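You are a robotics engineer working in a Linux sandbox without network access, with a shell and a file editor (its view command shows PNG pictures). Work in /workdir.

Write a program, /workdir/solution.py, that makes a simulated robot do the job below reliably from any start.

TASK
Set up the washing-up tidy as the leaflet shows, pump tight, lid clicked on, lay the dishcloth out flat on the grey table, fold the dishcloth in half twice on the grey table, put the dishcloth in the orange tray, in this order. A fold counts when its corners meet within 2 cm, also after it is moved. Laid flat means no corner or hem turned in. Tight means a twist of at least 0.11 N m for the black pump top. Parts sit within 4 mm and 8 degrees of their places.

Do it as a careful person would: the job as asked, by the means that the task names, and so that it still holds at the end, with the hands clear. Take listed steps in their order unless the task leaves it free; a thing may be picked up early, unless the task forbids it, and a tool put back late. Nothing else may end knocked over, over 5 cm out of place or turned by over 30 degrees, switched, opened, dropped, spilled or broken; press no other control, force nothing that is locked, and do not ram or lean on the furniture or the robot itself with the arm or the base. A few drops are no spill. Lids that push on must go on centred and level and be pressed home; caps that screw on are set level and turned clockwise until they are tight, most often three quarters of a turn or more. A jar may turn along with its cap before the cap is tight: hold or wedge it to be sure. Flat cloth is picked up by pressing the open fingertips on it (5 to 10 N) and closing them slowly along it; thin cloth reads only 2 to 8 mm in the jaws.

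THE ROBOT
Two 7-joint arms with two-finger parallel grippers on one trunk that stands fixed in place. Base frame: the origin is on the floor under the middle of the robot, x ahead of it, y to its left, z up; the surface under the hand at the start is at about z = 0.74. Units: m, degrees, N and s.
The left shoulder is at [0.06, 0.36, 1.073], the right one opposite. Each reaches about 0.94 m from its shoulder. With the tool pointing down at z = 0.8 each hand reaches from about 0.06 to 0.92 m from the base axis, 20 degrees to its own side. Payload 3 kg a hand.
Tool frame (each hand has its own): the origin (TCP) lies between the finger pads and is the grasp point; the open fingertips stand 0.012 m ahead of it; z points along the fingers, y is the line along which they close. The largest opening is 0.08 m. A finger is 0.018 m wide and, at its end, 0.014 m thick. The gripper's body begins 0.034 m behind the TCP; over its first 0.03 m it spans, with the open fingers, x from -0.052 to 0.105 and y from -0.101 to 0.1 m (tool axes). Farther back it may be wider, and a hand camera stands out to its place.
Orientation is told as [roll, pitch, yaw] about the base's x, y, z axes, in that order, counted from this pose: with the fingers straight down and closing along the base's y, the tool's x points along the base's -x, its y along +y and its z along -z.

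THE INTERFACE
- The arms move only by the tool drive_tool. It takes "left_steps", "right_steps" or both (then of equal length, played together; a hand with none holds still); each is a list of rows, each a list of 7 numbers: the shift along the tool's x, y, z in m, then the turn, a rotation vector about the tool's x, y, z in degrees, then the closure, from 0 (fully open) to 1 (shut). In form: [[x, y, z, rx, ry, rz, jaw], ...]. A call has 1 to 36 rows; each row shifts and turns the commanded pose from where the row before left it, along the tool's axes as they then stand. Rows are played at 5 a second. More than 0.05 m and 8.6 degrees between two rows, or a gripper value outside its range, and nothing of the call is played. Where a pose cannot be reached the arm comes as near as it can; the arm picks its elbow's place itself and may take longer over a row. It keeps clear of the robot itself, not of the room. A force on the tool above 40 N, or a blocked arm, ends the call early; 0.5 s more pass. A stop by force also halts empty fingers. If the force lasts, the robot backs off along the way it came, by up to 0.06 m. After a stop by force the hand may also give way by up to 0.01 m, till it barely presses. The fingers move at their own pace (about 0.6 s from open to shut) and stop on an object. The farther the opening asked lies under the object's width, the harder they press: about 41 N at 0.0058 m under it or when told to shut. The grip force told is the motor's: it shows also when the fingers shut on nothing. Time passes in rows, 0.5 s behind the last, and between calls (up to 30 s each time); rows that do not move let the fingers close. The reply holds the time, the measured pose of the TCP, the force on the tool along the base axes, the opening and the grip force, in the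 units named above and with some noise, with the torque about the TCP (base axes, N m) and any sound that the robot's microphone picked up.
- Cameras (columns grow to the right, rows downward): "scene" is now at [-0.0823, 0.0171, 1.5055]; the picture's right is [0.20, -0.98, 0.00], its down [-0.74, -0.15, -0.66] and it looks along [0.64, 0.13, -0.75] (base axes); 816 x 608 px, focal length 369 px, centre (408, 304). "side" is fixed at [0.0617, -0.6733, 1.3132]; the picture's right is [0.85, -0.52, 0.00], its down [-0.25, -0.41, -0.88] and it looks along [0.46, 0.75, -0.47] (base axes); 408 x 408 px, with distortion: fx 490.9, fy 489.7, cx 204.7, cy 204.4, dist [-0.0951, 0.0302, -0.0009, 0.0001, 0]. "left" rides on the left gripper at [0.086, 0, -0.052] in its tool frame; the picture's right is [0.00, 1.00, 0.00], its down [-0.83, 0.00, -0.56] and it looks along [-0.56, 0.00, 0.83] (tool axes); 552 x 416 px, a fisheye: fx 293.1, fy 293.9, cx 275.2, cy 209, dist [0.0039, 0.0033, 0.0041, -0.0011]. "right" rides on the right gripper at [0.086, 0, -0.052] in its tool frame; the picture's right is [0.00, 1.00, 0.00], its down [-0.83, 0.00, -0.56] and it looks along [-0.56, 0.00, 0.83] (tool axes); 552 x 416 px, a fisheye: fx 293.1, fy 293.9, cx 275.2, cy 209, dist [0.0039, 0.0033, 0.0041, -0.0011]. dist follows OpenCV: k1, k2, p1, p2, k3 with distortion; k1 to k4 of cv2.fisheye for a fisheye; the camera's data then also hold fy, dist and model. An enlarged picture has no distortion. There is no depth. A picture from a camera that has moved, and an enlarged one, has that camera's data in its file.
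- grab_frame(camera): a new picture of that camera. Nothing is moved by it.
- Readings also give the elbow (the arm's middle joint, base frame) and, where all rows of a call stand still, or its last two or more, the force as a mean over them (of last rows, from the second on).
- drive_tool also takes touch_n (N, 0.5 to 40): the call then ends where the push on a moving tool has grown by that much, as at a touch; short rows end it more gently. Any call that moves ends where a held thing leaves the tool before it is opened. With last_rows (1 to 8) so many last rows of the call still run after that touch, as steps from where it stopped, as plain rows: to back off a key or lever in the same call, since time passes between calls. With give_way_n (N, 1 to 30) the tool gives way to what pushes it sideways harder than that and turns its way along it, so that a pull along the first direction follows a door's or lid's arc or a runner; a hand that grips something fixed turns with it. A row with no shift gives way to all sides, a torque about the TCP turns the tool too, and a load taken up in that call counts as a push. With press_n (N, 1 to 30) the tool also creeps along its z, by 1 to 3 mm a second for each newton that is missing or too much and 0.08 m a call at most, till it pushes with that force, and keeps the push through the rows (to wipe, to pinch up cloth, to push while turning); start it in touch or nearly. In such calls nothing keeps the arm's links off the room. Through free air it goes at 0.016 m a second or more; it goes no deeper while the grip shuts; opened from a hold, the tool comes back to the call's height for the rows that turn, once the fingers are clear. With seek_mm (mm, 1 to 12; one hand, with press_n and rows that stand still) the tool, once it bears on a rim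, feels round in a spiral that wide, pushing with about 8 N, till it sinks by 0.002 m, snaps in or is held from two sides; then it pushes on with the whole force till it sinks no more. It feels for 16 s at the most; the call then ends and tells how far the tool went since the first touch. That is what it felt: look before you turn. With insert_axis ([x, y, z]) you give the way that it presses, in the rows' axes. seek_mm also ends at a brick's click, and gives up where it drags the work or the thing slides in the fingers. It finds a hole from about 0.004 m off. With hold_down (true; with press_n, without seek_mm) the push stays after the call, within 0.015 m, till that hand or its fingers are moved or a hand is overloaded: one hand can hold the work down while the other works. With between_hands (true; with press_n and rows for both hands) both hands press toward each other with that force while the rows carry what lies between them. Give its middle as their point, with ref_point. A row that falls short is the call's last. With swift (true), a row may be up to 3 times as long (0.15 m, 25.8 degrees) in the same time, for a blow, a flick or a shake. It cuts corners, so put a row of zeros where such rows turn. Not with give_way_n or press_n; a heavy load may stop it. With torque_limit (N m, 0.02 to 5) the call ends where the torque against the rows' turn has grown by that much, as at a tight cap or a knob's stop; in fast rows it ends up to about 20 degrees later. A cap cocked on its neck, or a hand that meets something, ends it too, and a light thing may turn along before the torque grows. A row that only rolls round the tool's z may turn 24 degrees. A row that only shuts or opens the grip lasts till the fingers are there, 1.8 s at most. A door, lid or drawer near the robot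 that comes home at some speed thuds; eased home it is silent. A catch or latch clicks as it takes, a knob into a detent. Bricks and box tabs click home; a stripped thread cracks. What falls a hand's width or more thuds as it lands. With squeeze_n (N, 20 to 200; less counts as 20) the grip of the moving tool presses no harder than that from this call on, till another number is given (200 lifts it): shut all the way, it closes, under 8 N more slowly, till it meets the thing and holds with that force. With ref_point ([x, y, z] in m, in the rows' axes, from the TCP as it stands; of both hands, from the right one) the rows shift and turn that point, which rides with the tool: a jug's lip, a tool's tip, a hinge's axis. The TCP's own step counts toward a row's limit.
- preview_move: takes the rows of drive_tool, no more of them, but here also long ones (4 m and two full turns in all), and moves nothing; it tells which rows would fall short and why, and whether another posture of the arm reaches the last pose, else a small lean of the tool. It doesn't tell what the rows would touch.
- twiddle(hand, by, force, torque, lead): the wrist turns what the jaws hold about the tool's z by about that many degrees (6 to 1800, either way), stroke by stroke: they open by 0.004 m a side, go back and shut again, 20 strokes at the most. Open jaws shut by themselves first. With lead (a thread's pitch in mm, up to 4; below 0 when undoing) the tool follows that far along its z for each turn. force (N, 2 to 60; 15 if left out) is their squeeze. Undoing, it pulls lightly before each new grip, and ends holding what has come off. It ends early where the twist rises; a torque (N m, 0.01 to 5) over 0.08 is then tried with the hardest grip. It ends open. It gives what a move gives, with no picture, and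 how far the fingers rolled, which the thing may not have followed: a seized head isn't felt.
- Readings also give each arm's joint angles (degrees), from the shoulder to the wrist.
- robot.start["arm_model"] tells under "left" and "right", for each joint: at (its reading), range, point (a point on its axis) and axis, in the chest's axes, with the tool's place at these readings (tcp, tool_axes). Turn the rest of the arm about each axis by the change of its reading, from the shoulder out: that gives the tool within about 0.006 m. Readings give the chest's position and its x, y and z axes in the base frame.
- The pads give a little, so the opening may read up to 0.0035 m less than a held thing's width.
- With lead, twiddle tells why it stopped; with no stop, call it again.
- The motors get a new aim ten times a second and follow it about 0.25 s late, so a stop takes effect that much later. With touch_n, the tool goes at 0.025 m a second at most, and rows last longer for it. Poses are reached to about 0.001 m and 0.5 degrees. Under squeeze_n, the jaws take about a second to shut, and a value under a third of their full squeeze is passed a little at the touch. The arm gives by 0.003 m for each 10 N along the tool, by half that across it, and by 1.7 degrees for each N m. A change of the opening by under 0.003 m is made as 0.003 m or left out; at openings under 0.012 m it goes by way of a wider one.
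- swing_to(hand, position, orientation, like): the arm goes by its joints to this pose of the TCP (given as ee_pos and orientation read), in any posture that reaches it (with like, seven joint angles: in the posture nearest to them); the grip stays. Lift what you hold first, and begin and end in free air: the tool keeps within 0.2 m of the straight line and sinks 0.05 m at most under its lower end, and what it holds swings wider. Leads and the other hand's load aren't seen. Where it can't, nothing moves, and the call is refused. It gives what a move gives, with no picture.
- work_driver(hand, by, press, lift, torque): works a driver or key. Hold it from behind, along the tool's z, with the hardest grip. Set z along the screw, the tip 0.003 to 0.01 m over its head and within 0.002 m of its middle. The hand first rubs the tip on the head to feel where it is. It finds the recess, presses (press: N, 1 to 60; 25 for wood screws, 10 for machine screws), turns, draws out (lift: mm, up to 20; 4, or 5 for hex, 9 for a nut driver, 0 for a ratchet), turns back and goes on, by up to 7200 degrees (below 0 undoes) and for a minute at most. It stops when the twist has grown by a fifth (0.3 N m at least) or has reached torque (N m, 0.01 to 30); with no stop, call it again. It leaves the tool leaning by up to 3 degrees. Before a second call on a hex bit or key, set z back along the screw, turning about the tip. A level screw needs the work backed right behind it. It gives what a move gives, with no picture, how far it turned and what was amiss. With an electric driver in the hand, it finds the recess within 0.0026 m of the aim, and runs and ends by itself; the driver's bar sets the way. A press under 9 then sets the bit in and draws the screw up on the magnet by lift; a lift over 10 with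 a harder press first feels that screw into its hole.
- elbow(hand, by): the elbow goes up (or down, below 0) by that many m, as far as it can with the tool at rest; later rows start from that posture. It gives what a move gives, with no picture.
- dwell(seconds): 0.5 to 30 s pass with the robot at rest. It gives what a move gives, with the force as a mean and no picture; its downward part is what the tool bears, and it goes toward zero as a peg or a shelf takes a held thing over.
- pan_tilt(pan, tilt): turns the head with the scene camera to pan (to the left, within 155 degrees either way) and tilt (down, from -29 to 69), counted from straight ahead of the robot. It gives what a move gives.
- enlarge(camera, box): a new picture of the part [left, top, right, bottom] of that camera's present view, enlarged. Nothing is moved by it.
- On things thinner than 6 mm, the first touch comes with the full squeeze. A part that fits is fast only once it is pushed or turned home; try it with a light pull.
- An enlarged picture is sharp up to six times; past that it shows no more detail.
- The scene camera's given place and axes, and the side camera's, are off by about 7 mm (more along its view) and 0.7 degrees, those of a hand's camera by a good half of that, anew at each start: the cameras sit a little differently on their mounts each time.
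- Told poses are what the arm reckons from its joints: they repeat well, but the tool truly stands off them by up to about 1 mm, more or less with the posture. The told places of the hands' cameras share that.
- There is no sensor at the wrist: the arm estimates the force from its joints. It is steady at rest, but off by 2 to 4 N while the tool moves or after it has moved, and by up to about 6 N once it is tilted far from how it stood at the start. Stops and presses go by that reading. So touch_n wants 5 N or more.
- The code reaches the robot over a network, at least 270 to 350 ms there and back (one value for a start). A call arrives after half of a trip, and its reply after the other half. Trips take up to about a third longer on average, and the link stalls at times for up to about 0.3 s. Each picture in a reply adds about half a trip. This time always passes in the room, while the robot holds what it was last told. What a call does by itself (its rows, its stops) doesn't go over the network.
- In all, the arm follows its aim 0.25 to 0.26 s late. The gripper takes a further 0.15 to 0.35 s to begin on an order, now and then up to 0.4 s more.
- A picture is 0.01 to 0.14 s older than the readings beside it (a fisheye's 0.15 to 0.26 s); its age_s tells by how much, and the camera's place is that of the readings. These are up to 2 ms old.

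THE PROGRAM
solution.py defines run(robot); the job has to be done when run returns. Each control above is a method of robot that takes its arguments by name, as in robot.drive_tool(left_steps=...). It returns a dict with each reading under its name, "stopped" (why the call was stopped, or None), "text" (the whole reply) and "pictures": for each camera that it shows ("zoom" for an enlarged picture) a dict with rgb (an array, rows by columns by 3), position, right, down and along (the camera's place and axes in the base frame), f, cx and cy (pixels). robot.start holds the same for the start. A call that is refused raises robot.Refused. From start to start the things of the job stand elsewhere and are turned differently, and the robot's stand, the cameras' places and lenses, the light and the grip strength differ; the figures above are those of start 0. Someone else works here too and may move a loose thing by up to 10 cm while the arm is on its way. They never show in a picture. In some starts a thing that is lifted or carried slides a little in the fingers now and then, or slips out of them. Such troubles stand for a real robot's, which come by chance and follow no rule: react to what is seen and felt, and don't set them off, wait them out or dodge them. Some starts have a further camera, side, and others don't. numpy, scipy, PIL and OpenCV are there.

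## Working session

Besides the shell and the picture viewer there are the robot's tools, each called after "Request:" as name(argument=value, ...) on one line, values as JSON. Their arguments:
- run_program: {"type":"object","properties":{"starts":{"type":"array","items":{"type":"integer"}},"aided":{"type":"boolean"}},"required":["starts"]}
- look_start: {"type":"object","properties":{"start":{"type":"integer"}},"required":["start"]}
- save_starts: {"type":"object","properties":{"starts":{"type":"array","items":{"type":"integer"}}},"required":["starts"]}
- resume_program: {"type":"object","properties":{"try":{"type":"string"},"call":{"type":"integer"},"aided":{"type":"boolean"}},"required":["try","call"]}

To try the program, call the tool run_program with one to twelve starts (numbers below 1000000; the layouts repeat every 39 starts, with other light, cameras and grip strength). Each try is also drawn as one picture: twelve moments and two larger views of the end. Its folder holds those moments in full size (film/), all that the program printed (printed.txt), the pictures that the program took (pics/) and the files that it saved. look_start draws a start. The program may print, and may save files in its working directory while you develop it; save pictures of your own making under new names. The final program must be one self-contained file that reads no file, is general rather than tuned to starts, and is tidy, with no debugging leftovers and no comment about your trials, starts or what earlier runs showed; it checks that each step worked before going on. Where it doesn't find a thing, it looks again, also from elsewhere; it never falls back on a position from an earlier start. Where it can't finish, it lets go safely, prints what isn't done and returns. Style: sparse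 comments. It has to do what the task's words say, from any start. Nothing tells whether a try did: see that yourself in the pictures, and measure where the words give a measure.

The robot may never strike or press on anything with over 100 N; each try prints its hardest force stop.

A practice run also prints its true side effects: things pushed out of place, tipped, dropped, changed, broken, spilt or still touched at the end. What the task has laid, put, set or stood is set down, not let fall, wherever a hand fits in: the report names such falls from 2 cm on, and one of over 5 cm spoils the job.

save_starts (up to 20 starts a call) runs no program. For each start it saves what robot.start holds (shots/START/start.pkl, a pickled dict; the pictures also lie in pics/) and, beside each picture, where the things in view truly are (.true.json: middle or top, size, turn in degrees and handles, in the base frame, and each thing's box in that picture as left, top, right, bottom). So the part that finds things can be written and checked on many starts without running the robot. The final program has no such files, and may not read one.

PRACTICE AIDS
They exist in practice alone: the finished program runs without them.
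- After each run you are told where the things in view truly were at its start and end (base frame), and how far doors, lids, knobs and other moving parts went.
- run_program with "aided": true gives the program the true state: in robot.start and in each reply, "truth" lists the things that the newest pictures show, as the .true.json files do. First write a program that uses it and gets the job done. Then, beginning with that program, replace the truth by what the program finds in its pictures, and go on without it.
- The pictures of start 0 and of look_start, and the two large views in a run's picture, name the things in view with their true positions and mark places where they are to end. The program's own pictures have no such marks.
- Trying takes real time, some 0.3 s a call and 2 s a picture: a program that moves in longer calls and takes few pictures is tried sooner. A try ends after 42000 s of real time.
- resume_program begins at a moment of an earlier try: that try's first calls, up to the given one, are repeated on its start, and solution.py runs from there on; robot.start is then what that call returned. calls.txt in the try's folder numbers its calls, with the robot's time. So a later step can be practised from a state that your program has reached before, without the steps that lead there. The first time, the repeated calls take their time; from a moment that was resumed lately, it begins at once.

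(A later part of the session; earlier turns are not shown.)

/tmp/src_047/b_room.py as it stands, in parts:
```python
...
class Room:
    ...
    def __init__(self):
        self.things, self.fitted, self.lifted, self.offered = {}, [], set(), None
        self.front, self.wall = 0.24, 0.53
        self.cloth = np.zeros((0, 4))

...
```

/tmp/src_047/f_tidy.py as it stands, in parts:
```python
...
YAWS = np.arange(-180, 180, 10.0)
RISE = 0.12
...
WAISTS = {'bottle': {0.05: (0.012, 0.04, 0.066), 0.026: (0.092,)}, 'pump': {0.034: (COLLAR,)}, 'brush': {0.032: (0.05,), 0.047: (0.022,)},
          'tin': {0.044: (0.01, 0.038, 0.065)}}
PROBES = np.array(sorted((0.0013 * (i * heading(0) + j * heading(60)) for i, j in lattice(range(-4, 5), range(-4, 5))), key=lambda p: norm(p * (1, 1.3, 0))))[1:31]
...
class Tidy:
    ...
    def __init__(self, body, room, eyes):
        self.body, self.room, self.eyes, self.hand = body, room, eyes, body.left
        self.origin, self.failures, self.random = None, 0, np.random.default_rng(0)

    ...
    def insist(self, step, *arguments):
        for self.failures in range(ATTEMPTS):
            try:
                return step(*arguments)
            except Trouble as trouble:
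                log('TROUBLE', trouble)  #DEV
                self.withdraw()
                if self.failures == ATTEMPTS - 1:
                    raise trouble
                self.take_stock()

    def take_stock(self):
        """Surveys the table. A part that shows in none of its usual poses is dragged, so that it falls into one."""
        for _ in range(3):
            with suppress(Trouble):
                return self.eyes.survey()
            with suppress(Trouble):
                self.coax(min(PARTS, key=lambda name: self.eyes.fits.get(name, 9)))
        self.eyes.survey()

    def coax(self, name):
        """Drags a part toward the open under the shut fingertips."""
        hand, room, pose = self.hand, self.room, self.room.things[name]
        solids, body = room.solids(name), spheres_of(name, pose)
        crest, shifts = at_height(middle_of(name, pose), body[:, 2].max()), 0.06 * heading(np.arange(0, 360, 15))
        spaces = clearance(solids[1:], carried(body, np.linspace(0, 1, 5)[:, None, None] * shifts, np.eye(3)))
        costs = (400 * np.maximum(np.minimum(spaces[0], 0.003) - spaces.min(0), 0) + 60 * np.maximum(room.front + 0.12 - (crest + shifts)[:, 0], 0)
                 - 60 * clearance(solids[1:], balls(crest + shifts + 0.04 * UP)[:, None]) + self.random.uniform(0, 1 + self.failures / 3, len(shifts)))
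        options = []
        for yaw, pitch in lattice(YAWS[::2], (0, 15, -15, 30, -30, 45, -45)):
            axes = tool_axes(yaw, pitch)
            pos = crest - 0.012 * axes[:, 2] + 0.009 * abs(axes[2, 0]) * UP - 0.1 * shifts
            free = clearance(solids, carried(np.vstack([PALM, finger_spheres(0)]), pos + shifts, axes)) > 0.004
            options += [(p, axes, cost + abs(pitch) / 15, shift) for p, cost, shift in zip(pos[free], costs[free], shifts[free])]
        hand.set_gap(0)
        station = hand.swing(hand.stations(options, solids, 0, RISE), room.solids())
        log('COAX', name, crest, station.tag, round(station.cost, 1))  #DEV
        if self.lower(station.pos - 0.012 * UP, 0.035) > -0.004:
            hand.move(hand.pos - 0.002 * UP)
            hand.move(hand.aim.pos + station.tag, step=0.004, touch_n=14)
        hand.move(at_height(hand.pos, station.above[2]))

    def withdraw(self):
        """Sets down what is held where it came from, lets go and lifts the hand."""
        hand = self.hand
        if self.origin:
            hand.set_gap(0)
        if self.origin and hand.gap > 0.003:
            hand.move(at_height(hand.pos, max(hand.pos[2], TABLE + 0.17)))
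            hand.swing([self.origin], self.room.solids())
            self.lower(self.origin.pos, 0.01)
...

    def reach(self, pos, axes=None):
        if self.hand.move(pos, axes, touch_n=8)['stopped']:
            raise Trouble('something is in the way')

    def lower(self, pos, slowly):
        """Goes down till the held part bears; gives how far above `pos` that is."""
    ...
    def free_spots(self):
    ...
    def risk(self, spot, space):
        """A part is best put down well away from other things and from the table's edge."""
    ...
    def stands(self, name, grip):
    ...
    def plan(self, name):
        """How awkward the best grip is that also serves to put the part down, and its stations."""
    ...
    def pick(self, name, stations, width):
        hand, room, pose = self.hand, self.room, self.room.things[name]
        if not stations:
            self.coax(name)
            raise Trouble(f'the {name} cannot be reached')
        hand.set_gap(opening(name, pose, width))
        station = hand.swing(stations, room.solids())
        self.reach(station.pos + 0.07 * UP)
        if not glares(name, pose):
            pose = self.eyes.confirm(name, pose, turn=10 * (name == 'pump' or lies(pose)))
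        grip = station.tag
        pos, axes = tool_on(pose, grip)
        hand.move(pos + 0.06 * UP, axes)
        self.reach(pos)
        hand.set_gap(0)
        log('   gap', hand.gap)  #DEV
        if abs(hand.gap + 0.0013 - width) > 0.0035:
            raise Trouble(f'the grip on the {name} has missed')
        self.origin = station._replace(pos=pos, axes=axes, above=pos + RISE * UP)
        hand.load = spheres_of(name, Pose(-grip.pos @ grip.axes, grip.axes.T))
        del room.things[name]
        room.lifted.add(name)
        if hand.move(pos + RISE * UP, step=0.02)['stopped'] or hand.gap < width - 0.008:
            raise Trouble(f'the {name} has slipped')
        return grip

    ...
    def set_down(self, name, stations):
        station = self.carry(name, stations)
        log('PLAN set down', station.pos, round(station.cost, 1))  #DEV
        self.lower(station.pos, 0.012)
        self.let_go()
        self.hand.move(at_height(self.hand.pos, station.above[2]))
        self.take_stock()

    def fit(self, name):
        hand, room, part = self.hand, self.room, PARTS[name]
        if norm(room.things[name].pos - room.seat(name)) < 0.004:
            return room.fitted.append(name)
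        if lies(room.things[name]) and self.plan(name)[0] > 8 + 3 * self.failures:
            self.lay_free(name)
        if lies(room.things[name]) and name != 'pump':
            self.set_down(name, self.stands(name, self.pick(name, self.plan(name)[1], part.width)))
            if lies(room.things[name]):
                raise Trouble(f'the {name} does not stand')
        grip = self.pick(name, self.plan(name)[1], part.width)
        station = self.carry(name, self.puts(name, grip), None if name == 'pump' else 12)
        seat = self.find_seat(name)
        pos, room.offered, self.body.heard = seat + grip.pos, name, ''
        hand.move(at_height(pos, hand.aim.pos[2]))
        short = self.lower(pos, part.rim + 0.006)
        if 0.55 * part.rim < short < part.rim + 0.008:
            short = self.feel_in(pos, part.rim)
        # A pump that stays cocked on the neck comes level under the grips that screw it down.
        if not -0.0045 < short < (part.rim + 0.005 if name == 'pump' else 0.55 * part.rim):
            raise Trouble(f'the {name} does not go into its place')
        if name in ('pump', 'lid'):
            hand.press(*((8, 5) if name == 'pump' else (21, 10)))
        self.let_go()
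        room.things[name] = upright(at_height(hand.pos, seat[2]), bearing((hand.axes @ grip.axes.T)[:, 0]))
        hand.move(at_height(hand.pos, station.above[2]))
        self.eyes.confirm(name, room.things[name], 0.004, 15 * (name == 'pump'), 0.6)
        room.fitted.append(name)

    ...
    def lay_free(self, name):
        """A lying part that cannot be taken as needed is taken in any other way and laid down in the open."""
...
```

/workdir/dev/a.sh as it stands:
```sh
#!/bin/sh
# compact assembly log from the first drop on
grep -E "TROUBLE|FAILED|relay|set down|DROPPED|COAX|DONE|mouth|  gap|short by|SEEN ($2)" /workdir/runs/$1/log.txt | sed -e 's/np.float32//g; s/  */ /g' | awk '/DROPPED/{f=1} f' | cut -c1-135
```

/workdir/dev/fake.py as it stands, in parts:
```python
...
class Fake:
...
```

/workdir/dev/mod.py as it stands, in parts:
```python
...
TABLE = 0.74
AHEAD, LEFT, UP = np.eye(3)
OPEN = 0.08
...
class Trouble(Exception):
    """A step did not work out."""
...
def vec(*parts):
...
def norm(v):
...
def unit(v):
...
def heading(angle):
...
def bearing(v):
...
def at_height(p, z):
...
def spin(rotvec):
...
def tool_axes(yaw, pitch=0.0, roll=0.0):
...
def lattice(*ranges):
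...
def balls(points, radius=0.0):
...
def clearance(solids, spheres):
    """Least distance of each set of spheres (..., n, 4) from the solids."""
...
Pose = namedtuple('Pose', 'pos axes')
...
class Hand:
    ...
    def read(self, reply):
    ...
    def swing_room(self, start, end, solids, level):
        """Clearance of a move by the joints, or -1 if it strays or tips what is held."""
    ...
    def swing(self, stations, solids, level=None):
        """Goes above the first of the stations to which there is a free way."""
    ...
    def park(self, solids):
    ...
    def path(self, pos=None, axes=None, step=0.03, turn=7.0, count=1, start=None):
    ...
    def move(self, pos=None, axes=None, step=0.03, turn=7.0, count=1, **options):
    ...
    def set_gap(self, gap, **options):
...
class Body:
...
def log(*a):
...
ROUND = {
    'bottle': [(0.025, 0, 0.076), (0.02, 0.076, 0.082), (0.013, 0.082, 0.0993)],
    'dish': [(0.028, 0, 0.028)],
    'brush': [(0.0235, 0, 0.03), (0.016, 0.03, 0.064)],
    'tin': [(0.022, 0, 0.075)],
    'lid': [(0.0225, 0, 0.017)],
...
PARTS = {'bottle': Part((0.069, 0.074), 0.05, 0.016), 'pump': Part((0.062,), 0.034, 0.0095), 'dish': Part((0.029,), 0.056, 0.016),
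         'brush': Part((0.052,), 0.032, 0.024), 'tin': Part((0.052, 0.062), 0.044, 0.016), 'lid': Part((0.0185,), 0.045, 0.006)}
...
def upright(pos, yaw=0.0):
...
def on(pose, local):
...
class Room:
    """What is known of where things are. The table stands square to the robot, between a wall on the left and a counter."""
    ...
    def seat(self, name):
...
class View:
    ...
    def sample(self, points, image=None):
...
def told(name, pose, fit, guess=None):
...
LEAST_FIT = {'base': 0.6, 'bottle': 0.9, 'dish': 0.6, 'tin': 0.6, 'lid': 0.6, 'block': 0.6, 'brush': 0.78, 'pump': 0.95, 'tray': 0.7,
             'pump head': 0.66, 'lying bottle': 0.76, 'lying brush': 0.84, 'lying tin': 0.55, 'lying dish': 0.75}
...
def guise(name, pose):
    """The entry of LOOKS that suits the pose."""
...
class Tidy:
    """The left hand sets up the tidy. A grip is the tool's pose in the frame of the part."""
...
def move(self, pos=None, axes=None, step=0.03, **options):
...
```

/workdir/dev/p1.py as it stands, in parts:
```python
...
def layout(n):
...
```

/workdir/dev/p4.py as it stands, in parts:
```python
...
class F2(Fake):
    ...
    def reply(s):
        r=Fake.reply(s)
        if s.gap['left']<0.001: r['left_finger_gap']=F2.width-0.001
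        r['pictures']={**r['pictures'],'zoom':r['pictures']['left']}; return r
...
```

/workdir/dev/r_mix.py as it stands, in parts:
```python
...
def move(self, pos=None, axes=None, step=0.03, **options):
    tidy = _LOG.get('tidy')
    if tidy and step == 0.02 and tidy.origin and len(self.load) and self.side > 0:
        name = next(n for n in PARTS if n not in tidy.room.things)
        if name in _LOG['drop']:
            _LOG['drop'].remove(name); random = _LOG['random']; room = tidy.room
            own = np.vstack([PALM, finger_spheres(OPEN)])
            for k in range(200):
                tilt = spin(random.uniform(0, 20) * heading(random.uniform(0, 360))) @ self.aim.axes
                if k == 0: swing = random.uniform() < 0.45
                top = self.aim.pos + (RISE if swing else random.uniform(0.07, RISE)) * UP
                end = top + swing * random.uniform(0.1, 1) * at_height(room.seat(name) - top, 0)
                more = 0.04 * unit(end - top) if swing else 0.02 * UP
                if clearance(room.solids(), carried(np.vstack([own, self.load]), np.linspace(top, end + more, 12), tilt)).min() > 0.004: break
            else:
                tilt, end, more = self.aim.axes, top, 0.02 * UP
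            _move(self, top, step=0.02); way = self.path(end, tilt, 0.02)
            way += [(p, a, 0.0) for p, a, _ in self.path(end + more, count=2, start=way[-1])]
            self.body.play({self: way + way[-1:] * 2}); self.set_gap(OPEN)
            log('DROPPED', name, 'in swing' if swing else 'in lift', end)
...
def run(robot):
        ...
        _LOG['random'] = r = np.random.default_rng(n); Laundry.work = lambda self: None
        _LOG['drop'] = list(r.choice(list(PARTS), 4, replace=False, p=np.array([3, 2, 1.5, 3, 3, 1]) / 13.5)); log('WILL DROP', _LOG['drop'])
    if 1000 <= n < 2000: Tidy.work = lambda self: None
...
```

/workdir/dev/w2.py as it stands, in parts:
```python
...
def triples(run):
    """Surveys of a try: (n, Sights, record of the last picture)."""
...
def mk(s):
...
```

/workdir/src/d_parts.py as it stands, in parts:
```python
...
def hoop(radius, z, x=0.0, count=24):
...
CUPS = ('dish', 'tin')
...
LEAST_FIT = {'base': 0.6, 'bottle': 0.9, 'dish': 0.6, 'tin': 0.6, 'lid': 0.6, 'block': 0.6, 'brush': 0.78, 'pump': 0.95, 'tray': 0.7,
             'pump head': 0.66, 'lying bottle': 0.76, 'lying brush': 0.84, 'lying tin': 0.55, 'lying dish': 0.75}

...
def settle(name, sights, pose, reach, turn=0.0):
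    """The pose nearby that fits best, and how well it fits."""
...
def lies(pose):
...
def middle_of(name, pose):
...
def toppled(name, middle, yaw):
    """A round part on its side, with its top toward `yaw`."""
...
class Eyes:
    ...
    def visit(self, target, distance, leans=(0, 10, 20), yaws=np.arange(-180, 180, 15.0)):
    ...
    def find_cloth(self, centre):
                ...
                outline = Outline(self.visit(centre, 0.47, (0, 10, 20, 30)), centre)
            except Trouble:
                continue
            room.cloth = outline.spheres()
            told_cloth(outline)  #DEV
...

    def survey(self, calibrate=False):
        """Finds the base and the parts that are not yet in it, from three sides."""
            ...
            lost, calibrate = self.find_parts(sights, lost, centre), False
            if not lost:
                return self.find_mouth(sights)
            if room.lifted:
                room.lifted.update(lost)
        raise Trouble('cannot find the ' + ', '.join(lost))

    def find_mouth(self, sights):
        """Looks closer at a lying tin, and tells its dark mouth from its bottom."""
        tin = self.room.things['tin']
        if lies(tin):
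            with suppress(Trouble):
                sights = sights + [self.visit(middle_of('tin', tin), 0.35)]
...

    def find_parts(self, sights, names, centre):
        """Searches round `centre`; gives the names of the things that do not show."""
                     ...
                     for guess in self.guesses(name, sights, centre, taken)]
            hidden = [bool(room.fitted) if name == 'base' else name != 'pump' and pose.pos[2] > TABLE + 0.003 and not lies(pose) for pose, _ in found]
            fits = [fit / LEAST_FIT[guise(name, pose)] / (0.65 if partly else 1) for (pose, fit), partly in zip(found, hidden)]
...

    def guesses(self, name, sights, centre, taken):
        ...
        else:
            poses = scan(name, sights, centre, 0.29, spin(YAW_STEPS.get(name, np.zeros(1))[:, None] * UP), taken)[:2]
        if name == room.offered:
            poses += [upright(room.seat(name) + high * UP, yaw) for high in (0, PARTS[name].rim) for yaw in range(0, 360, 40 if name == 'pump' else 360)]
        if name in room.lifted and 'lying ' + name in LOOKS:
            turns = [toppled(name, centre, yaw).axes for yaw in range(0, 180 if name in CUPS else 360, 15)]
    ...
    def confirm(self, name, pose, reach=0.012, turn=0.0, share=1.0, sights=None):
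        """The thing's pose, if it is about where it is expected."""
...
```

View /tmp/w1.png

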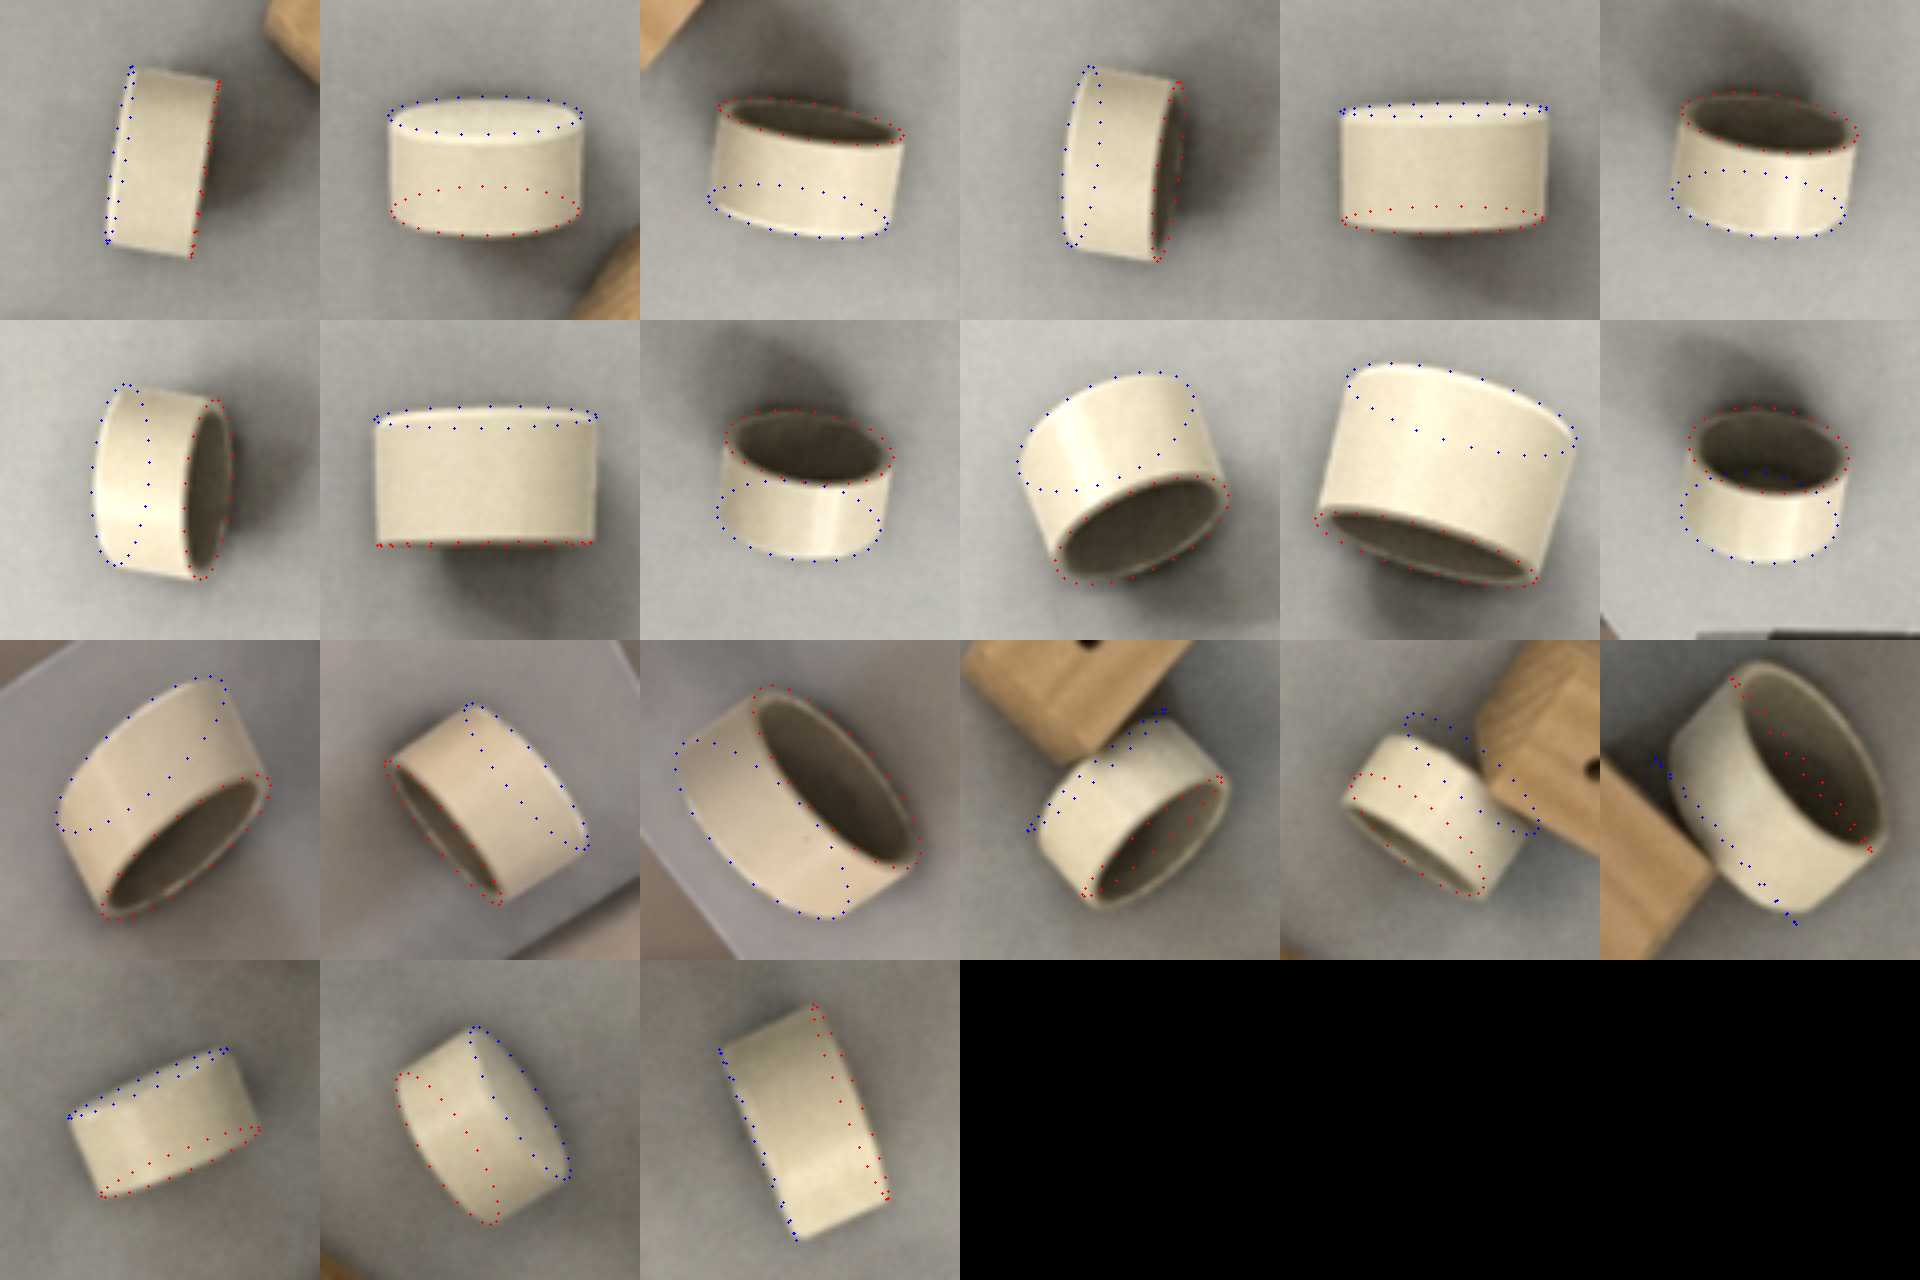

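```bash
cd /workdir; python3 - <<'E'
p='/workdir/src/d_parts.py'; s=open(p).read()
s=s.replace("'lying dish': 0.75}","'lying dish': 0.7}")
old=s[s.index("    def find_mouth(self, sights):"):s.index("    def find_parts(self")]
new='''    def find_mouth(self, name, sights):
        """Looks closer at a lying cup, and tells its dark mouth from its bottom."""
        cup, depth = self.room.things[name], ROUND[name][0][-1]
        with suppress(Trouble):
            sights = sights + [self.visit(middle_of(name, cup), 0.35)]
        cup = settle(name, sights, cup, 0.01, 40)[0]
        told(name, cup, 9)  #DEV
        middle, yaws = middle_of(name, cup), bearing(cup.axes[:, 2]) + np.array([0, 180])
        facing = lambda sight, yaw: unit(sight.pos - middle - depth / 2 * heading(yaw)) @ heading(yaw)
        with suppress(Trouble):
            sights = sights + [self.visit(middle, 0.3, (45, 35, 25, 15), lattice(yaws, (0, 20, -20, 40, -40)).sum(1))]
        sight, yaw = max(((sight, yaw) for sight in sights for yaw in yaws), key=lambda view: facing(*view))
        light = lambda radius: sight.sample(on(toppled(name, middle, yaw), hoop(radius, depth))[None], sight.maps['light']).mean()
        log('   mouth light %.2f rim %.2f at %.0f facing %.2f' % (light(0.006), light(0.0265) - light(0.019), yaw, facing(sight, yaw)))  #DEV
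        closed = light(0.006) > -0.8 if name == 'tin' else light(0.0265) - light(0.019) < 0.18
        self.room.things[name] = toppled(name, middle, yaw + 180 * closed)

'''
s=s.replace(old,new)
old=s[s.index("            if not lost:\n                return self.find_mouth"):s.index("    def find_mouth")]
new='''            if not lost:
                break
            if room.lifted:
                room.lifted.update(lost)
        if lost:
            raise Trouble('cannot find the ' + ', '.join(lost))
        for name in CUPS:
            if lies(room.things[name]):
                self.find_mouth(name, sights)

'''
s=s.replace(old,new)
# upright on top of the base
old=s[s.index("        if name == room.offered:\n"):s.index("        if name in room.lifted and 'lying '")]
new=old
s=s.replace(old,new)
open(p,'w').write(s)

p='/workdir/src/f_tidy.py'; s=open(p).read()
s=s.replace("""          'tin': {0.044: (0.01, 0.038, 0.065)}}""","""          'tin': {0.044: (0.01, 0.038, 0.065)}, 'dish': {0.056: (0.014,)}}""")
s=s.replace("self.origin, self.failures, self.random = None, 0, np.random.default_rng(0)","self.origin, self.failures, self.places, self.random = None, 0, [], np.random.default_rng(0)")
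old=s[s.index("    def take_stock(self):"):s.index("    def coax(self, name):")]
new='''    def take_stock(self):
        """Surveys the table. A part that shows in none of its usual poses is moved, so that it falls into one."""
        for _ in range(4):
            with suppress(Trouble):
                return self.eyes.survey()
            self.rescue(min(PARTS, key=lambda name: self.eyes.fits.get(name, 9)))
        self.eyes.survey()

    def rescue(self, name):
        """Takes a part by its middle, however it lies, and lets it settle in the open."""
        hand, room, pose = self.hand, self.room, self.room.things[name]
        options = [(at_height(middle_of(name, pose), TABLE + z), tool_axes(yaw, pitch), abs(pitch) / 15 + 60 * z + self.random.uniform(0, 2)
                    + 15 * (heading(yaw + 90) @ pose.axes[:, 2]) ** 2, None) for yaw, pitch, z in lattice(YAWS, (0, 20, -20), (0.018, 0.028, 0.04))]
        stations = [station for station in hand.stations(options, room.solids(name, 'cloth'), 0.074, RISE) if station.cost < 12]
        try:
            if not stations:
                return self.coax(name)
            hand.set_gap(0.074)
            station = hand.swing(stations, room.solids())
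            log('RESCUE', name, station.pos, round(station.cost, 1))  #DEV
            self.lower(station.pos + 0.003 * UP, 0.01)
            hand.set_gap(0)
            hand.move(station.above)
            log('   gap', hand.gap)  #DEV
            if hand.gap < 0.002:
                return self.coax(name)
            self.origin, hand.load = station, balls(np.zeros(3), 0.045)
            self.set_down(name, self.landings(name, station.axes))
        except Trouble as trouble:
            log('   rescue failed', trouble)  #DEV
            self.withdraw()

    def landings(self, name, axes):
        solids, spots = self.room.solids(name), self.free_spots() + 0.017 * UP
        spaces = clearance(solids[1:], balls(spots, 0.04)[:, None])
        options = [(spot, spin(yaw * UP) @ axes, self.risk(spot, space), None) for spot, space in zip(spots, spaces) for yaw in YAWS[::3]]
        return self.hand.stations(options, solids, OPEN, RISE, keep=150)

'''
s=s.replace(old,new)
s=s.replace("        except Trouble as trouble:\n            log('   rescue failed', trouble)  #DEV\n","        except Trouble:\n            log('   rescue failed', sys.exc_info()[1])  #DEV\n")
s=s.replace("""        if self.hand.move(pos, axes, touch_n=8)['stopped']:
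            raise Trouble('something is in the way')""","""        if self.hand.move(pos, touch_n=8)['stopped'] or norm(self.hand.pos - pos) > 0.006:
            raise Trouble('something is in the way')""").replace("def reach(self, pos, axes=None):","def reach(self, pos):")
s=s.replace("""            self.coax(name)
            raise Trouble(f'the {name} cannot be reached')""","""            self.rescue(name)
            raise Trouble(f'the {name} cannot be reached')""")
s=s.replace("pose = self.eyes.confirm(name, pose, turn=10 * (name == 'pump' or lies(pose)))","pose = self.eyes.confirm(name, pose, turn=10 * (name == 'pump' or lies(pose)), share=0.75 if lies(pose) else 1)")
s=s.replace("""        self.hand.move(at_height(self.hand.pos, station.above[2]))
        self.take_stock()
""","""        self.hand.move(at_height(self.hand.pos, station.above[2]))
""")
old=s[s.index("        if lies(room.things[name]) and self.plan(name)[0] > 8"):s.index("        grip = self.pick(name, self.plan(name)[1], part.width)\n        station = self.carry")]
new='''        self.places.append(room.things[name].pos)
        tries = (norm(self.places - self.places[-1]) < 0.02).sum()
        if lies(room.things[name]) and tries > 2:
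            self.rescue(name)
            self.take_stock()
        elif lies(room.things[name]) and self.plan(name)[0] > (10 if tries == 1 else 15):
            self.lay_free(name)
            self.take_stock()
        if lies(room.things[name]) and name != 'pump':
            self.set_down(name, self.stands(name, self.pick(name, self.plan(name)[1], part.width)))
            self.take_stock()
            if lies(room.things[name]):
                raise Trouble(f'the {name} does not stand')
'''
s=s.replace(old,new)
open(p,'w').write(s)
E
grep -n "reach(" src/*.py; grep -h "^PLAN pump\|^PLAN relay" runs/04[567]*/log.txt | awk '{print $2,$3}' | tr '\n' ';' | cut -c1-2500
```

```text
src/f_tidy.py:133:    def reach(self, pos):
src/f_tidy.py:210:        self.reach(station.pos + 0.07 * UP)
src/f_tidy.py:216:        self.reach(pos)
pump 6.2;pump 6.2;pump 3.1;pump 3.1;pump 6.0;pump 6.0;pump 6.0;pump 6.0;pump 3.9;pump 3.9;pump 4.4;pump 4.4;relay 0.04;pump 3.0;pump 1.9;relay 0.04;pump 3.1;relay 0.034;pump 3.5;pump 6.3;pump 6.3;relay 0.04;pump 3.0;pump 3.9;pump 3.9;pump 6.2;pump 6.2;relay 0.026;pump 6.2;pump 6.2;pump 7.9;pump 7.9;pump 3.3;pump 3.3;relay 0.04;pump 3.0;pump 4.4;pump 4.4;relay 0.006;pump 3.9;relay 0.04;pump 4.6;relay 0.04;pump 3.9;pump 1.8;pump 3.0;pump 3.0;pump 6.9;pump 6.9;pump 6.2;pump 6.2;relay 0.04;pump 2.9;relay 0.05;pump 3.1;pump 3.1;pump 5.7;pump 5.7;relay 0.034;pump 4.0;relay 0.05;pump 8.4;relay 0.04;pump 4.3;pump 6.1;pump 6.1;relay 0.04;pump 3.3;relay 0.05;pump 3.1;pump 3.1;relay 0.04;pump 3.9;relay 0.05;relay 0.04;pump 3.1;relay 0.05;pump 1.8;relay 0.034;pump 6.6;relay 0.026;pump 6.4;pump 6.4;relay 0.047;relay 0.006;pump 5.8;
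```

```bash
cd /workdir; python3 - <<'E'
p='/workdir/src/f_tidy.py'; s=open(p).read()
s=s.replace("> (10 if tries == 1 else 15):","> 3 + 6 * tries:")
s=s.replace("""        stations = [station for station in hand.stations(options, room.solids(name, 'cloth'), 0.074, RISE) if station.cost < 12]
""","""        stations = [station for station in hand.stations(options, room.solids(name, 'cloth'), 0.074, RISE) if station.cost < 12]
        room.lifted.add(name)
""")
open(p,'w').write(s)
E
sh dev/b.sh r_mix mod; cd dev; cat > w5.py <<'E'
from w2 import *
mod.log=lambda *a:None
res={}
for run in sys.argv[1:]:
   for d in sorted(glob.glob('/workdir/runs/%s*'%run)):
    done=set()
    for a in triples(d.split('/')[-1]):
        r=a[2]; room=Room(); room.things={k:Pose(*v) for k,v in r['things'].items()}
        name=next((n for n in PARTS if n not in r['fitted']),None)
        if name is None or name in done or 'tray' not in room.things: continue
        done.add(name); S=[mk(x) for x in a]
        P=[upright(room.seat(name) + high * UP, yaw) for high in (0, PARTS[name].rim) for yaw in range(0, 360, 40 if name == 'pump' else 360)]
        f=max(settle(name,S,g,0.008,20*(name=='pump'))[1] for g in P)/LEAST_FIT[guise(name,P[0])]/(1 if name=='pump' else 0.65)
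        res.setdefault(name,[]).append(round(float(f),2))
for k in res: print(k,res[k])
E
python3 w5.py 047 046 2>&1 | cut -c1-170
```

```text
pump [0.27, 0.32, 0.31, 0.28, 0.22, 0.33, 0.29, 0.33, 0.27, 0.28, 0.34, 0.29, 0.38]
dish [0.97, 0.99, 0.89, 0.85, 0.77, 0.97, 0.78, 0.87, 0.97]
bottle [0.56, 0.59, 0.6, 0.8, 0.7, 0.42, 0.52, 0.6, 0.63, 0.57]
brush [0.52, 0.46, 0.51, 0.44, 0.45, 0.4]
tin [-0.27, 0.0, 0.06, -0.26, -0.31, -0.28, -0.12]
lid [-0.15, -0.45, -0.43, -0.05]
```

```bash
cd /workdir/dev; python3 fits.py 045 046 047 | cut -c1-200
```

```text
base confirm table                 n 221 fit [0.46 0.63 0.88 1.33] err [0.9 3.  5.7] | bad []
base survey(rel) table             n 212 fit [1.   1.34 2.08 2.96] err [1.3 3.4 5.9] | bad [(1.0, 9), (1.1, 7), (0.95, 10), (0.94, 8), (1.09, 7), (1.21, 6), (0.95, 7), (1.27, 6)]
block survey(rel) table            n 216 fit [1.21 1.64 2.3  2.71] err [1.  2.6 5.4] | bad [(0.99, 7), (1.08, 7), (1.16, 7), (1.22, 10)]
bottle confirm high                n 65 fit [1.1  1.32 1.66 1.79] err [1.3 4.  5.2] | bad [(0.47, 9), (0.01, 14), (0.66, 14)]
bottle confirm high LY             n 28 fit [0.59 0.62 0.77 1.25] err [49.6 53.7 55.1] | bad [(0.73, 76), (0.81, 68)]
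bottle confirm table               n 44 fit [1.37 1.39 1.68 1.77] err [1.3 2.3 2.9] | bad [(0.58, 96), (0.19, 85)]
bottle survey(rel) high LY         n 33 fit [0.84 1.09 1.25 1.38] err [51.4 52.9 56.5] | bad []
bottle survey(rel) table           n 76 fit [1.05 1.11 1.7  1.86] err [1.4 4.4 5.9] | bad [(1.11, 6), (1.05, 7), (0.95, 7), (1.08, 6), (1.08, 6), (1.09, 9)]
bottle well confirm table          n 35 fit [0.45 0.62 0.84 0.93] err [1.1 2.3 2.6] | bad []
brush confirm high                 n 25 fit [0.56 0.57 0.61 0.73] err [1.  2.1 3. ] | bad []
brush confirm high LY              n 18 fit [0.82 0.83 1.24 1.25] err [32.2 32.7 32.8] | bad []
brush confirm table                n 31 fit [0.95 0.96 1.05 1.2 ] err [1.1 2.1 2.3] | bad []
brush survey(rel) high LY          n 32 fit [0.73 0.73 1.08 1.37] err [33.1 51.2 51.7] | bad [(0.76, 128), (0.71, 360), (0.81, 335), (0.8, 353), (0.72, 360), (0.8, 348), (0.79, 353), (0.72, 361)]
brush survey(rel) table            n 158 fit [0.84 0.96 1.3  1.49] err [1.3 4.5 5.9] | bad [(1.11, 7), (1.08, 7), (0.81, 8), (0.76, 9), (0.94, 6), (0.8, 10)]
brush survey(rel) table LY         n 4 fit [0.74 0.75 0.78 0.8 ] err [ 7.2 13.1 13.4] | bad []
dish confirm high                  n 54 fit [1.05 1.28 1.41 1.52] err [1.1 2.5 4. ] | bad []
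dish confirm table                 n 38 fit [1.08 1.13 1.31 1.49] err [1.  2.  2.9] | bad []
dish survey(rel) table             n 138 fit [0.86 1.08 2.08 2.4 ] err [1.4 4.4 5.8] | bad [(1.22, 7), (0.77, 6), (1.22, 8), (0.94, 13), (0.84, 9), (0.99, 7), (0.91, 10), (0.56, 118)]
dish survey(rel) table LY          n 19 fit [0.46 0.47 0.56 0.74] err [ 4.  10.5 12.4] | bad [(0.52, 201), (0.54, 184), (0.48, 198), (0.46, 443), (0.49, 198), (0.49, 442), (0.49, 198), (0.46, 443)]
dish well confirm table            n 29 fit [0.31 0.55 0.86 0.93] err [0.8 2.1 2.8] | bad []
lid confirm high                   n 26 fit [0.56 0.7  0.82 1.07] err [1.1 2.5 4.6] | bad []
lid confirm table                  n 28 fit [1.07 1.08 1.19 1.38] err [0.9 2.  2.4] | bad []
lid survey(rel) table              n 212 fit [0.97 1.39 2.07 2.29] err [1.  3.1 5.8] | bad [(1.71, 6), (1.35, 6), (1.24, 8), (1.09, 6), (0.9, 10), (0.9, 9), (0.94, 8), (1.04, 6)]
pump confirm high                  n 169 fit [0.99 1.06 1.22 1.58] err [1.2 3.7 7.3] | bad []
pump confirm high LY               n 55 fit [1.54 1.57 1.96 2.26] err [1.2 2.8 3.7] | bad []
pump survey(rel) high              n 11 fit [1.2  1.25 1.68 1.77] err [1.4 3.4 3.5] | bad []
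pump survey(rel) high LY           n 124 fit [0.96 1.11 1.85 2.17] err [1.4 5.2 7.6] | bad [(0.87, 340), (0.94, 556), (0.69, 216), (0.67, 786), (0.67, 658), (0.85, 435), (0.72, 200), (0.63, 245)]
tin confirm high                   n 48 fit [0.94 0.97 1.27 1.5 ] err [0.9 2.1 3.3] | bad []
tin confirm table                  n 34 fit [0.98 1.04 1.22 1.49] err [1.1 1.9 2.1] | bad []
tin survey(rel) high LY            n 29 fit [0.88 1.24 1.63 9.  ] err [37.  53.  55.5] | bad []
tin survey(rel) table              n 198 fit [0.55 0.92 2.01 2.39] err [1.4 3.9 5.8] | bad [(0.86, 6), (0.77, 11), (0.86, 11), (0.87, 7)]
tin well confirm table             n 24 fit [0.73 0.87 0.92 0.94] err [1.1 2.  2.2] | bad []
tray survey(rel) table             n 142 fit [0.88 0.99 1.19 1.36] err [1.2 3.4 5.7] | bad []
```

```bash
cd /workdir; python3 - <<'E'
p='/workdir/src/d_parts.py'; s=open(p).read()
s=s.replace("name != 'pump' and pose.pos[2] > TABLE + 0.003 and not lies(pose) for pose, _ in found]","name not in ('pump', 'dish') and pose.pos[2] > TABLE + 0.003 and not lies(pose)\n                      for pose, _ in found]")
s=s.replace("if name == room.offered:","if name in room.lifted and name in PARTS:")
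open(p,'w').write(s)
p='/workdir/src/b_room.py'; s=open(p).read()
s=s.replace("self.things, self.fitted, self.lifted, self.offered = {}, [], set(), None","self.things, self.fitted, self.lifted = {}, [], set()")
open(p,'w').write(s)
p='/workdir/src/f_tidy.py'; s=open(p).read()
s=s.replace("pos, room.offered, self.body.heard = seat + grip.pos, name, ''","pos, self.body.heard = seat + grip.pos, ''")
open(p,'w').write(s)
p='/workdir/dev/r_mix.py'; s=open(p).read()
s=s.replace("random.uniform(0, 20) * heading","random.uniform(0, 12) * heading").replace("swing = random.uniform() < 0.45","swing = random.uniform() < 0.5").replace("swing * random.uniform(0.1, 1)","swing * random.uniform(0.3, 1)")
s=s.replace("p=np.array([3, 2, 1.5, 3, 3, 1]) / 13.5","p=np.array([3, 2, 2, 3, 5, 0.3]) / 15.3")
open(p,'w').write(s)
E
grep -n offered src/* dev/r_mix.py; sed -i 's/COAX|DONE/COAX|RESCUE|HUNCH|rescue|DONE/' dev/a.sh; sh dev/b.sh r_mix mod; cd dev; S=4017 timeout 500 python3 p4.py 0 x 2>&1 | grep -v "SEEN\|guesses\|stroke\|short by" | cut -c1-140 | tail -50
```

```text
TROUBLE dropped pump
PLAN pump 6.7 -65.0 0.062 room 0.0023 0.0236
PLAN pump 6.8 -65.0 0.062 room 0.0023 0.0236
   gap 0.033
   twist 0.00
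   twist 0.00
   twist 0.00
   spout off 94
   spout off 14
   spout off -1
PLAN dish 2.6 0.0 0.029 room 0.0170 0.0078
PLAN dish 2.2 10.0 0.0306 room 0.0172 0.0148
   gap 0.055
DROPPED dish in swing [0.5987 0.343  0.8906]
TROUBLE dropped dish
PLAN dish 2.9 0.0 0.029 room 0.0170 0.0078
PLAN dish 2.5 10.0 0.0306 room 0.0172 0.0148
   gap 0.055
PLAN brush 1.0 0.0 0.052 room 0.0220 0.0137
   gap 0.031
DROPPED brush in lift [0.485  0.383  0.8899]
TROUBLE dropped brush
PLAN brush 7.1 65.0 0.052 room 0.0088 0.0246
PLAN brush 7.1 65.0 0.052 room 0.0088 0.0246
   gap 0.031
PLAN set down [0.587  0.3115 0.792 ] 1.5
PLAN brush 1.3 0.0 0.052 room 0.0220 0.0108
   gap 0.031
PLAN tin 1.7 0.0 0.052 room 0.0110 0.0273
PLAN tin 1.5 0.0 0.062 room 0.0210 0.0273
   gap 0.043
DROPPED tin in swing [0.6906 0.4885 0.922 ]
TROUBLE dropped tin
   mouth light 0.09 rim -0.00 at 150 facing 0.50
PLAN tin 4.4 -45.0 0.052 room 0.0057 0.0084
PLAN tin 4.3 -45.0 0.052 room 0.0057 0.0084
   gap 0.043
PLAN set down [0.587  0.3115 0.792 ] 2.1
   mouth light 0.09 rim -0.00 at 150 facing 0.50
TROUBLE the tin does not stand
PLAN tin 2.7 0.0 0.052 room 0.0110 0.0261
PLAN tin 2.2 0.0 0.062 room 0.0210 0.0311
   gap 0.043
PLAN lid 1.3 0.0 0.0185 room 0.0065 0.0347
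   gap 0.044
DONE setting up the tidy
DONE laying out, folding and stowing the dishcloth
The tidy is set up and the folded dishcloth is in the tray.
corners apart 0 mm, open 0.00
112.34078931808472
```

```bash
cd /workdir/dev; cat > p10.py <<'E'
from p1 import *
mod.trace=lambda *a:None
for n in (0,3,8):
    f=Fake(n); body=Body(f); room=layout(n); job=Tidy(body,room,None)
    class F2(Fake): pass
    rep=f.reply
    def reply():
        r=rep()
        if f.gap['left']<0.001: r['left_finger_gap']=0.03
        return r
    f.reply=reply
    body.right.park(room.solids()); body.left.park(room.solids())
    b=room.things['base']
    for name,mid,yaw in (('brush',on(b,(0.07,0.03,0)),30),('tin',vec(room.front+0.2,room.wall-0.05,0),10),('tin',vec(room.front+0.2,room.wall-0.05,0),90),('bottle',vec(room.front+0.05,0.36,0),50)):
        keep=room.things[name]; room.things[name]=toppled(name,mid,yaw); t0=time.time(); print(n,name); job.rescue(name); room.things[name]=keep; print('   %.1f s'%(time.time()-t0))
E
timeout 550 python3 p10.py 2>&1 | grep -v "short by" | cut -c1-150
```

```text
0 brush
RESCUE brush [0.7058 0.4675 0.78  ] 4.6
   gap 0.03
PLAN set down [0.551 0.189 0.757] 3.4
   1.1 s
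0 tin
COAX tin [0.591 0.549 0.784] [ 0.058  -0.0155  0.    ] -1.3
   0.7 s
0 tin
COAX tin [0.591 0.549 0.784] [ 0.058  -0.0155  0.    ] -1.2
   0.6 s
0 bottle
RESCUE bottle [0.441 0.36  0.768] 5.6
   gap 0.03
PLAN set down [0.551 0.189 0.757] 3.4
   1.0 s
3 brush
RESCUE brush [0.6699 0.465  0.78  ] 7.5
   gap 0.03
PLAN set down [0.521 0.179 0.757] 3.4
   0.8 s
3 tin
COAX tin [0.491 0.499 0.784] [ 0.058  -0.0155  0.    ] 2.0
   0.8 s
3 tin
COAX tin [0.491 0.499 0.784] [ 0.0424 -0.0424  0.    ] -1.0
   0.8 s
3 bottle
RESCUE bottle [0.341 0.36  0.768] 5.5
   gap 0.03
   rescue failed there is no free way for the left arm
   0.5 s
8 brush
RESCUE brush [0.6132 0.2935 0.78  ] 4.6
   gap 0.03
PLAN set down [0.471 0.229 0.757] 3.5
   0.9 s
8 tin
COAX tin [0.441 0.549 0.784] [-0.058  -0.0155  0.    ] -0.3
   0.9 s
8 tin
RESCUE tin [0.441 0.549 0.768] 8.4
   gap 0.03
   rescue failed there is no free way for the left arm
   0.3 s
8 bottle
RESCUE bottle [0.291 0.36  0.758] 11.3
   gap 0.03
   rescue failed there is no free way for the left arm
   0.9 s
```

```bash
cd /workdir/dev; cat > /tmp/dbg.py <<'E'
import sys; sys.path.insert(0,'/workdir/dev')
from p1 import *
mod.trace=lambda *a:None
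sw=Hand.swing
def swing(self,st,solids,level=None):
    try: return sw(self,st,solids,level)
    except Trouble:
        print('stations',len(st),'from',self.q.round(),self.pos)
        for s in st[:3]: print(s.pos,s.q.round(),s.cost,self.swing_room(self.q,s.q,solids,None))
        raise
Hand.swing=swing
for n in (3,8):
    f=Fake(n); body=Body(f); room=layout(n); job=Tidy(body,room,None)
    rep=f.reply
    def reply():
        r=rep()
        if f.gap['left']<0.001: r['left_finger_gap']=0.03
        return r
    f.reply=reply
    body.right.park(room.solids()); body.left.park(room.solids())
    b=room.things['base']
    for name,mid,yaw in (('brush',on(b,(0.07,0.03,0)),30),('tin',vec(room.front+0.2,room.wall-0.05,0),10),('tin',vec(room.front+0.2,room.wall-0.05,0),90),('bottle',vec(room.front+0.05,0.36,0),50)):
        keep=room.things[name]; room.things[name]=toppled(name,mid,yaw); job.rescue(name); room.things[name]=keep
E
python3 /tmp/dbg.py | grep -v "short by\|gap\|COAX" | cut -c1-150
```

```text
RESCUE brush [0.6699 0.465  0.78  ] 7.5
PLAN set down [0.521 0.179 0.757] 3.4
RESCUE bottle [0.341 0.36  0.768] 5.5
stations 0 from [  1. -18.  -8. 167.  16.  46.  31.] [0.341 0.36  0.888]
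   rescue failed there is no free way for the left arm
RESCUE brush [0.6132 0.2935 0.78  ] 4.6
PLAN set down [0.471 0.229 0.757] 3.5
RESCUE tin [0.441 0.549 0.768] 8.4
stations 0 from [ 75.  35. -84. 155.  48.  21.  29.] [0.441 0.549 0.888]
   rescue failed there is no free way for the left arm
RESCUE bottle [0.291 0.36  0.758] 11.3
stations 0 from [ 35. -32. -52. 173. -22.  50.  40.] [0.2909 0.36   0.8779]
   rescue failed there is no free way for the left arm
```

```bash
cd /workdir; sed -i 's/self.free_spots() + 0.017 \* UP/self.free_spots() + 0.02 * UP/' src/f_tidy.py; sh dev/b.sh r_mix mod; sh dev/b.sh r_mix; python3 /tmp/dbg.py | grep -v "short by\|gap\|COAX" | cut -c1-150
```

```text
RESCUE brush [0.6699 0.465  0.78  ] 7.5
PLAN set down [0.521 0.179 0.76 ] 2.9
RESCUE bottle [0.341 0.36  0.768] 5.5
PLAN set down [0.521 0.259 0.76 ] 3.5
RESCUE brush [0.6132 0.2935 0.78  ] 4.6
PLAN set down [0.471 0.229 0.76 ] 2.9
RESCUE tin [0.441 0.549 0.768] 8.4
PLAN set down [0.471 0.229 0.76 ] 3.3
RESCUE bottle [0.291 0.36  0.768] 11.2
PLAN set down [0.471 0.229 0.76 ] 3.0
```

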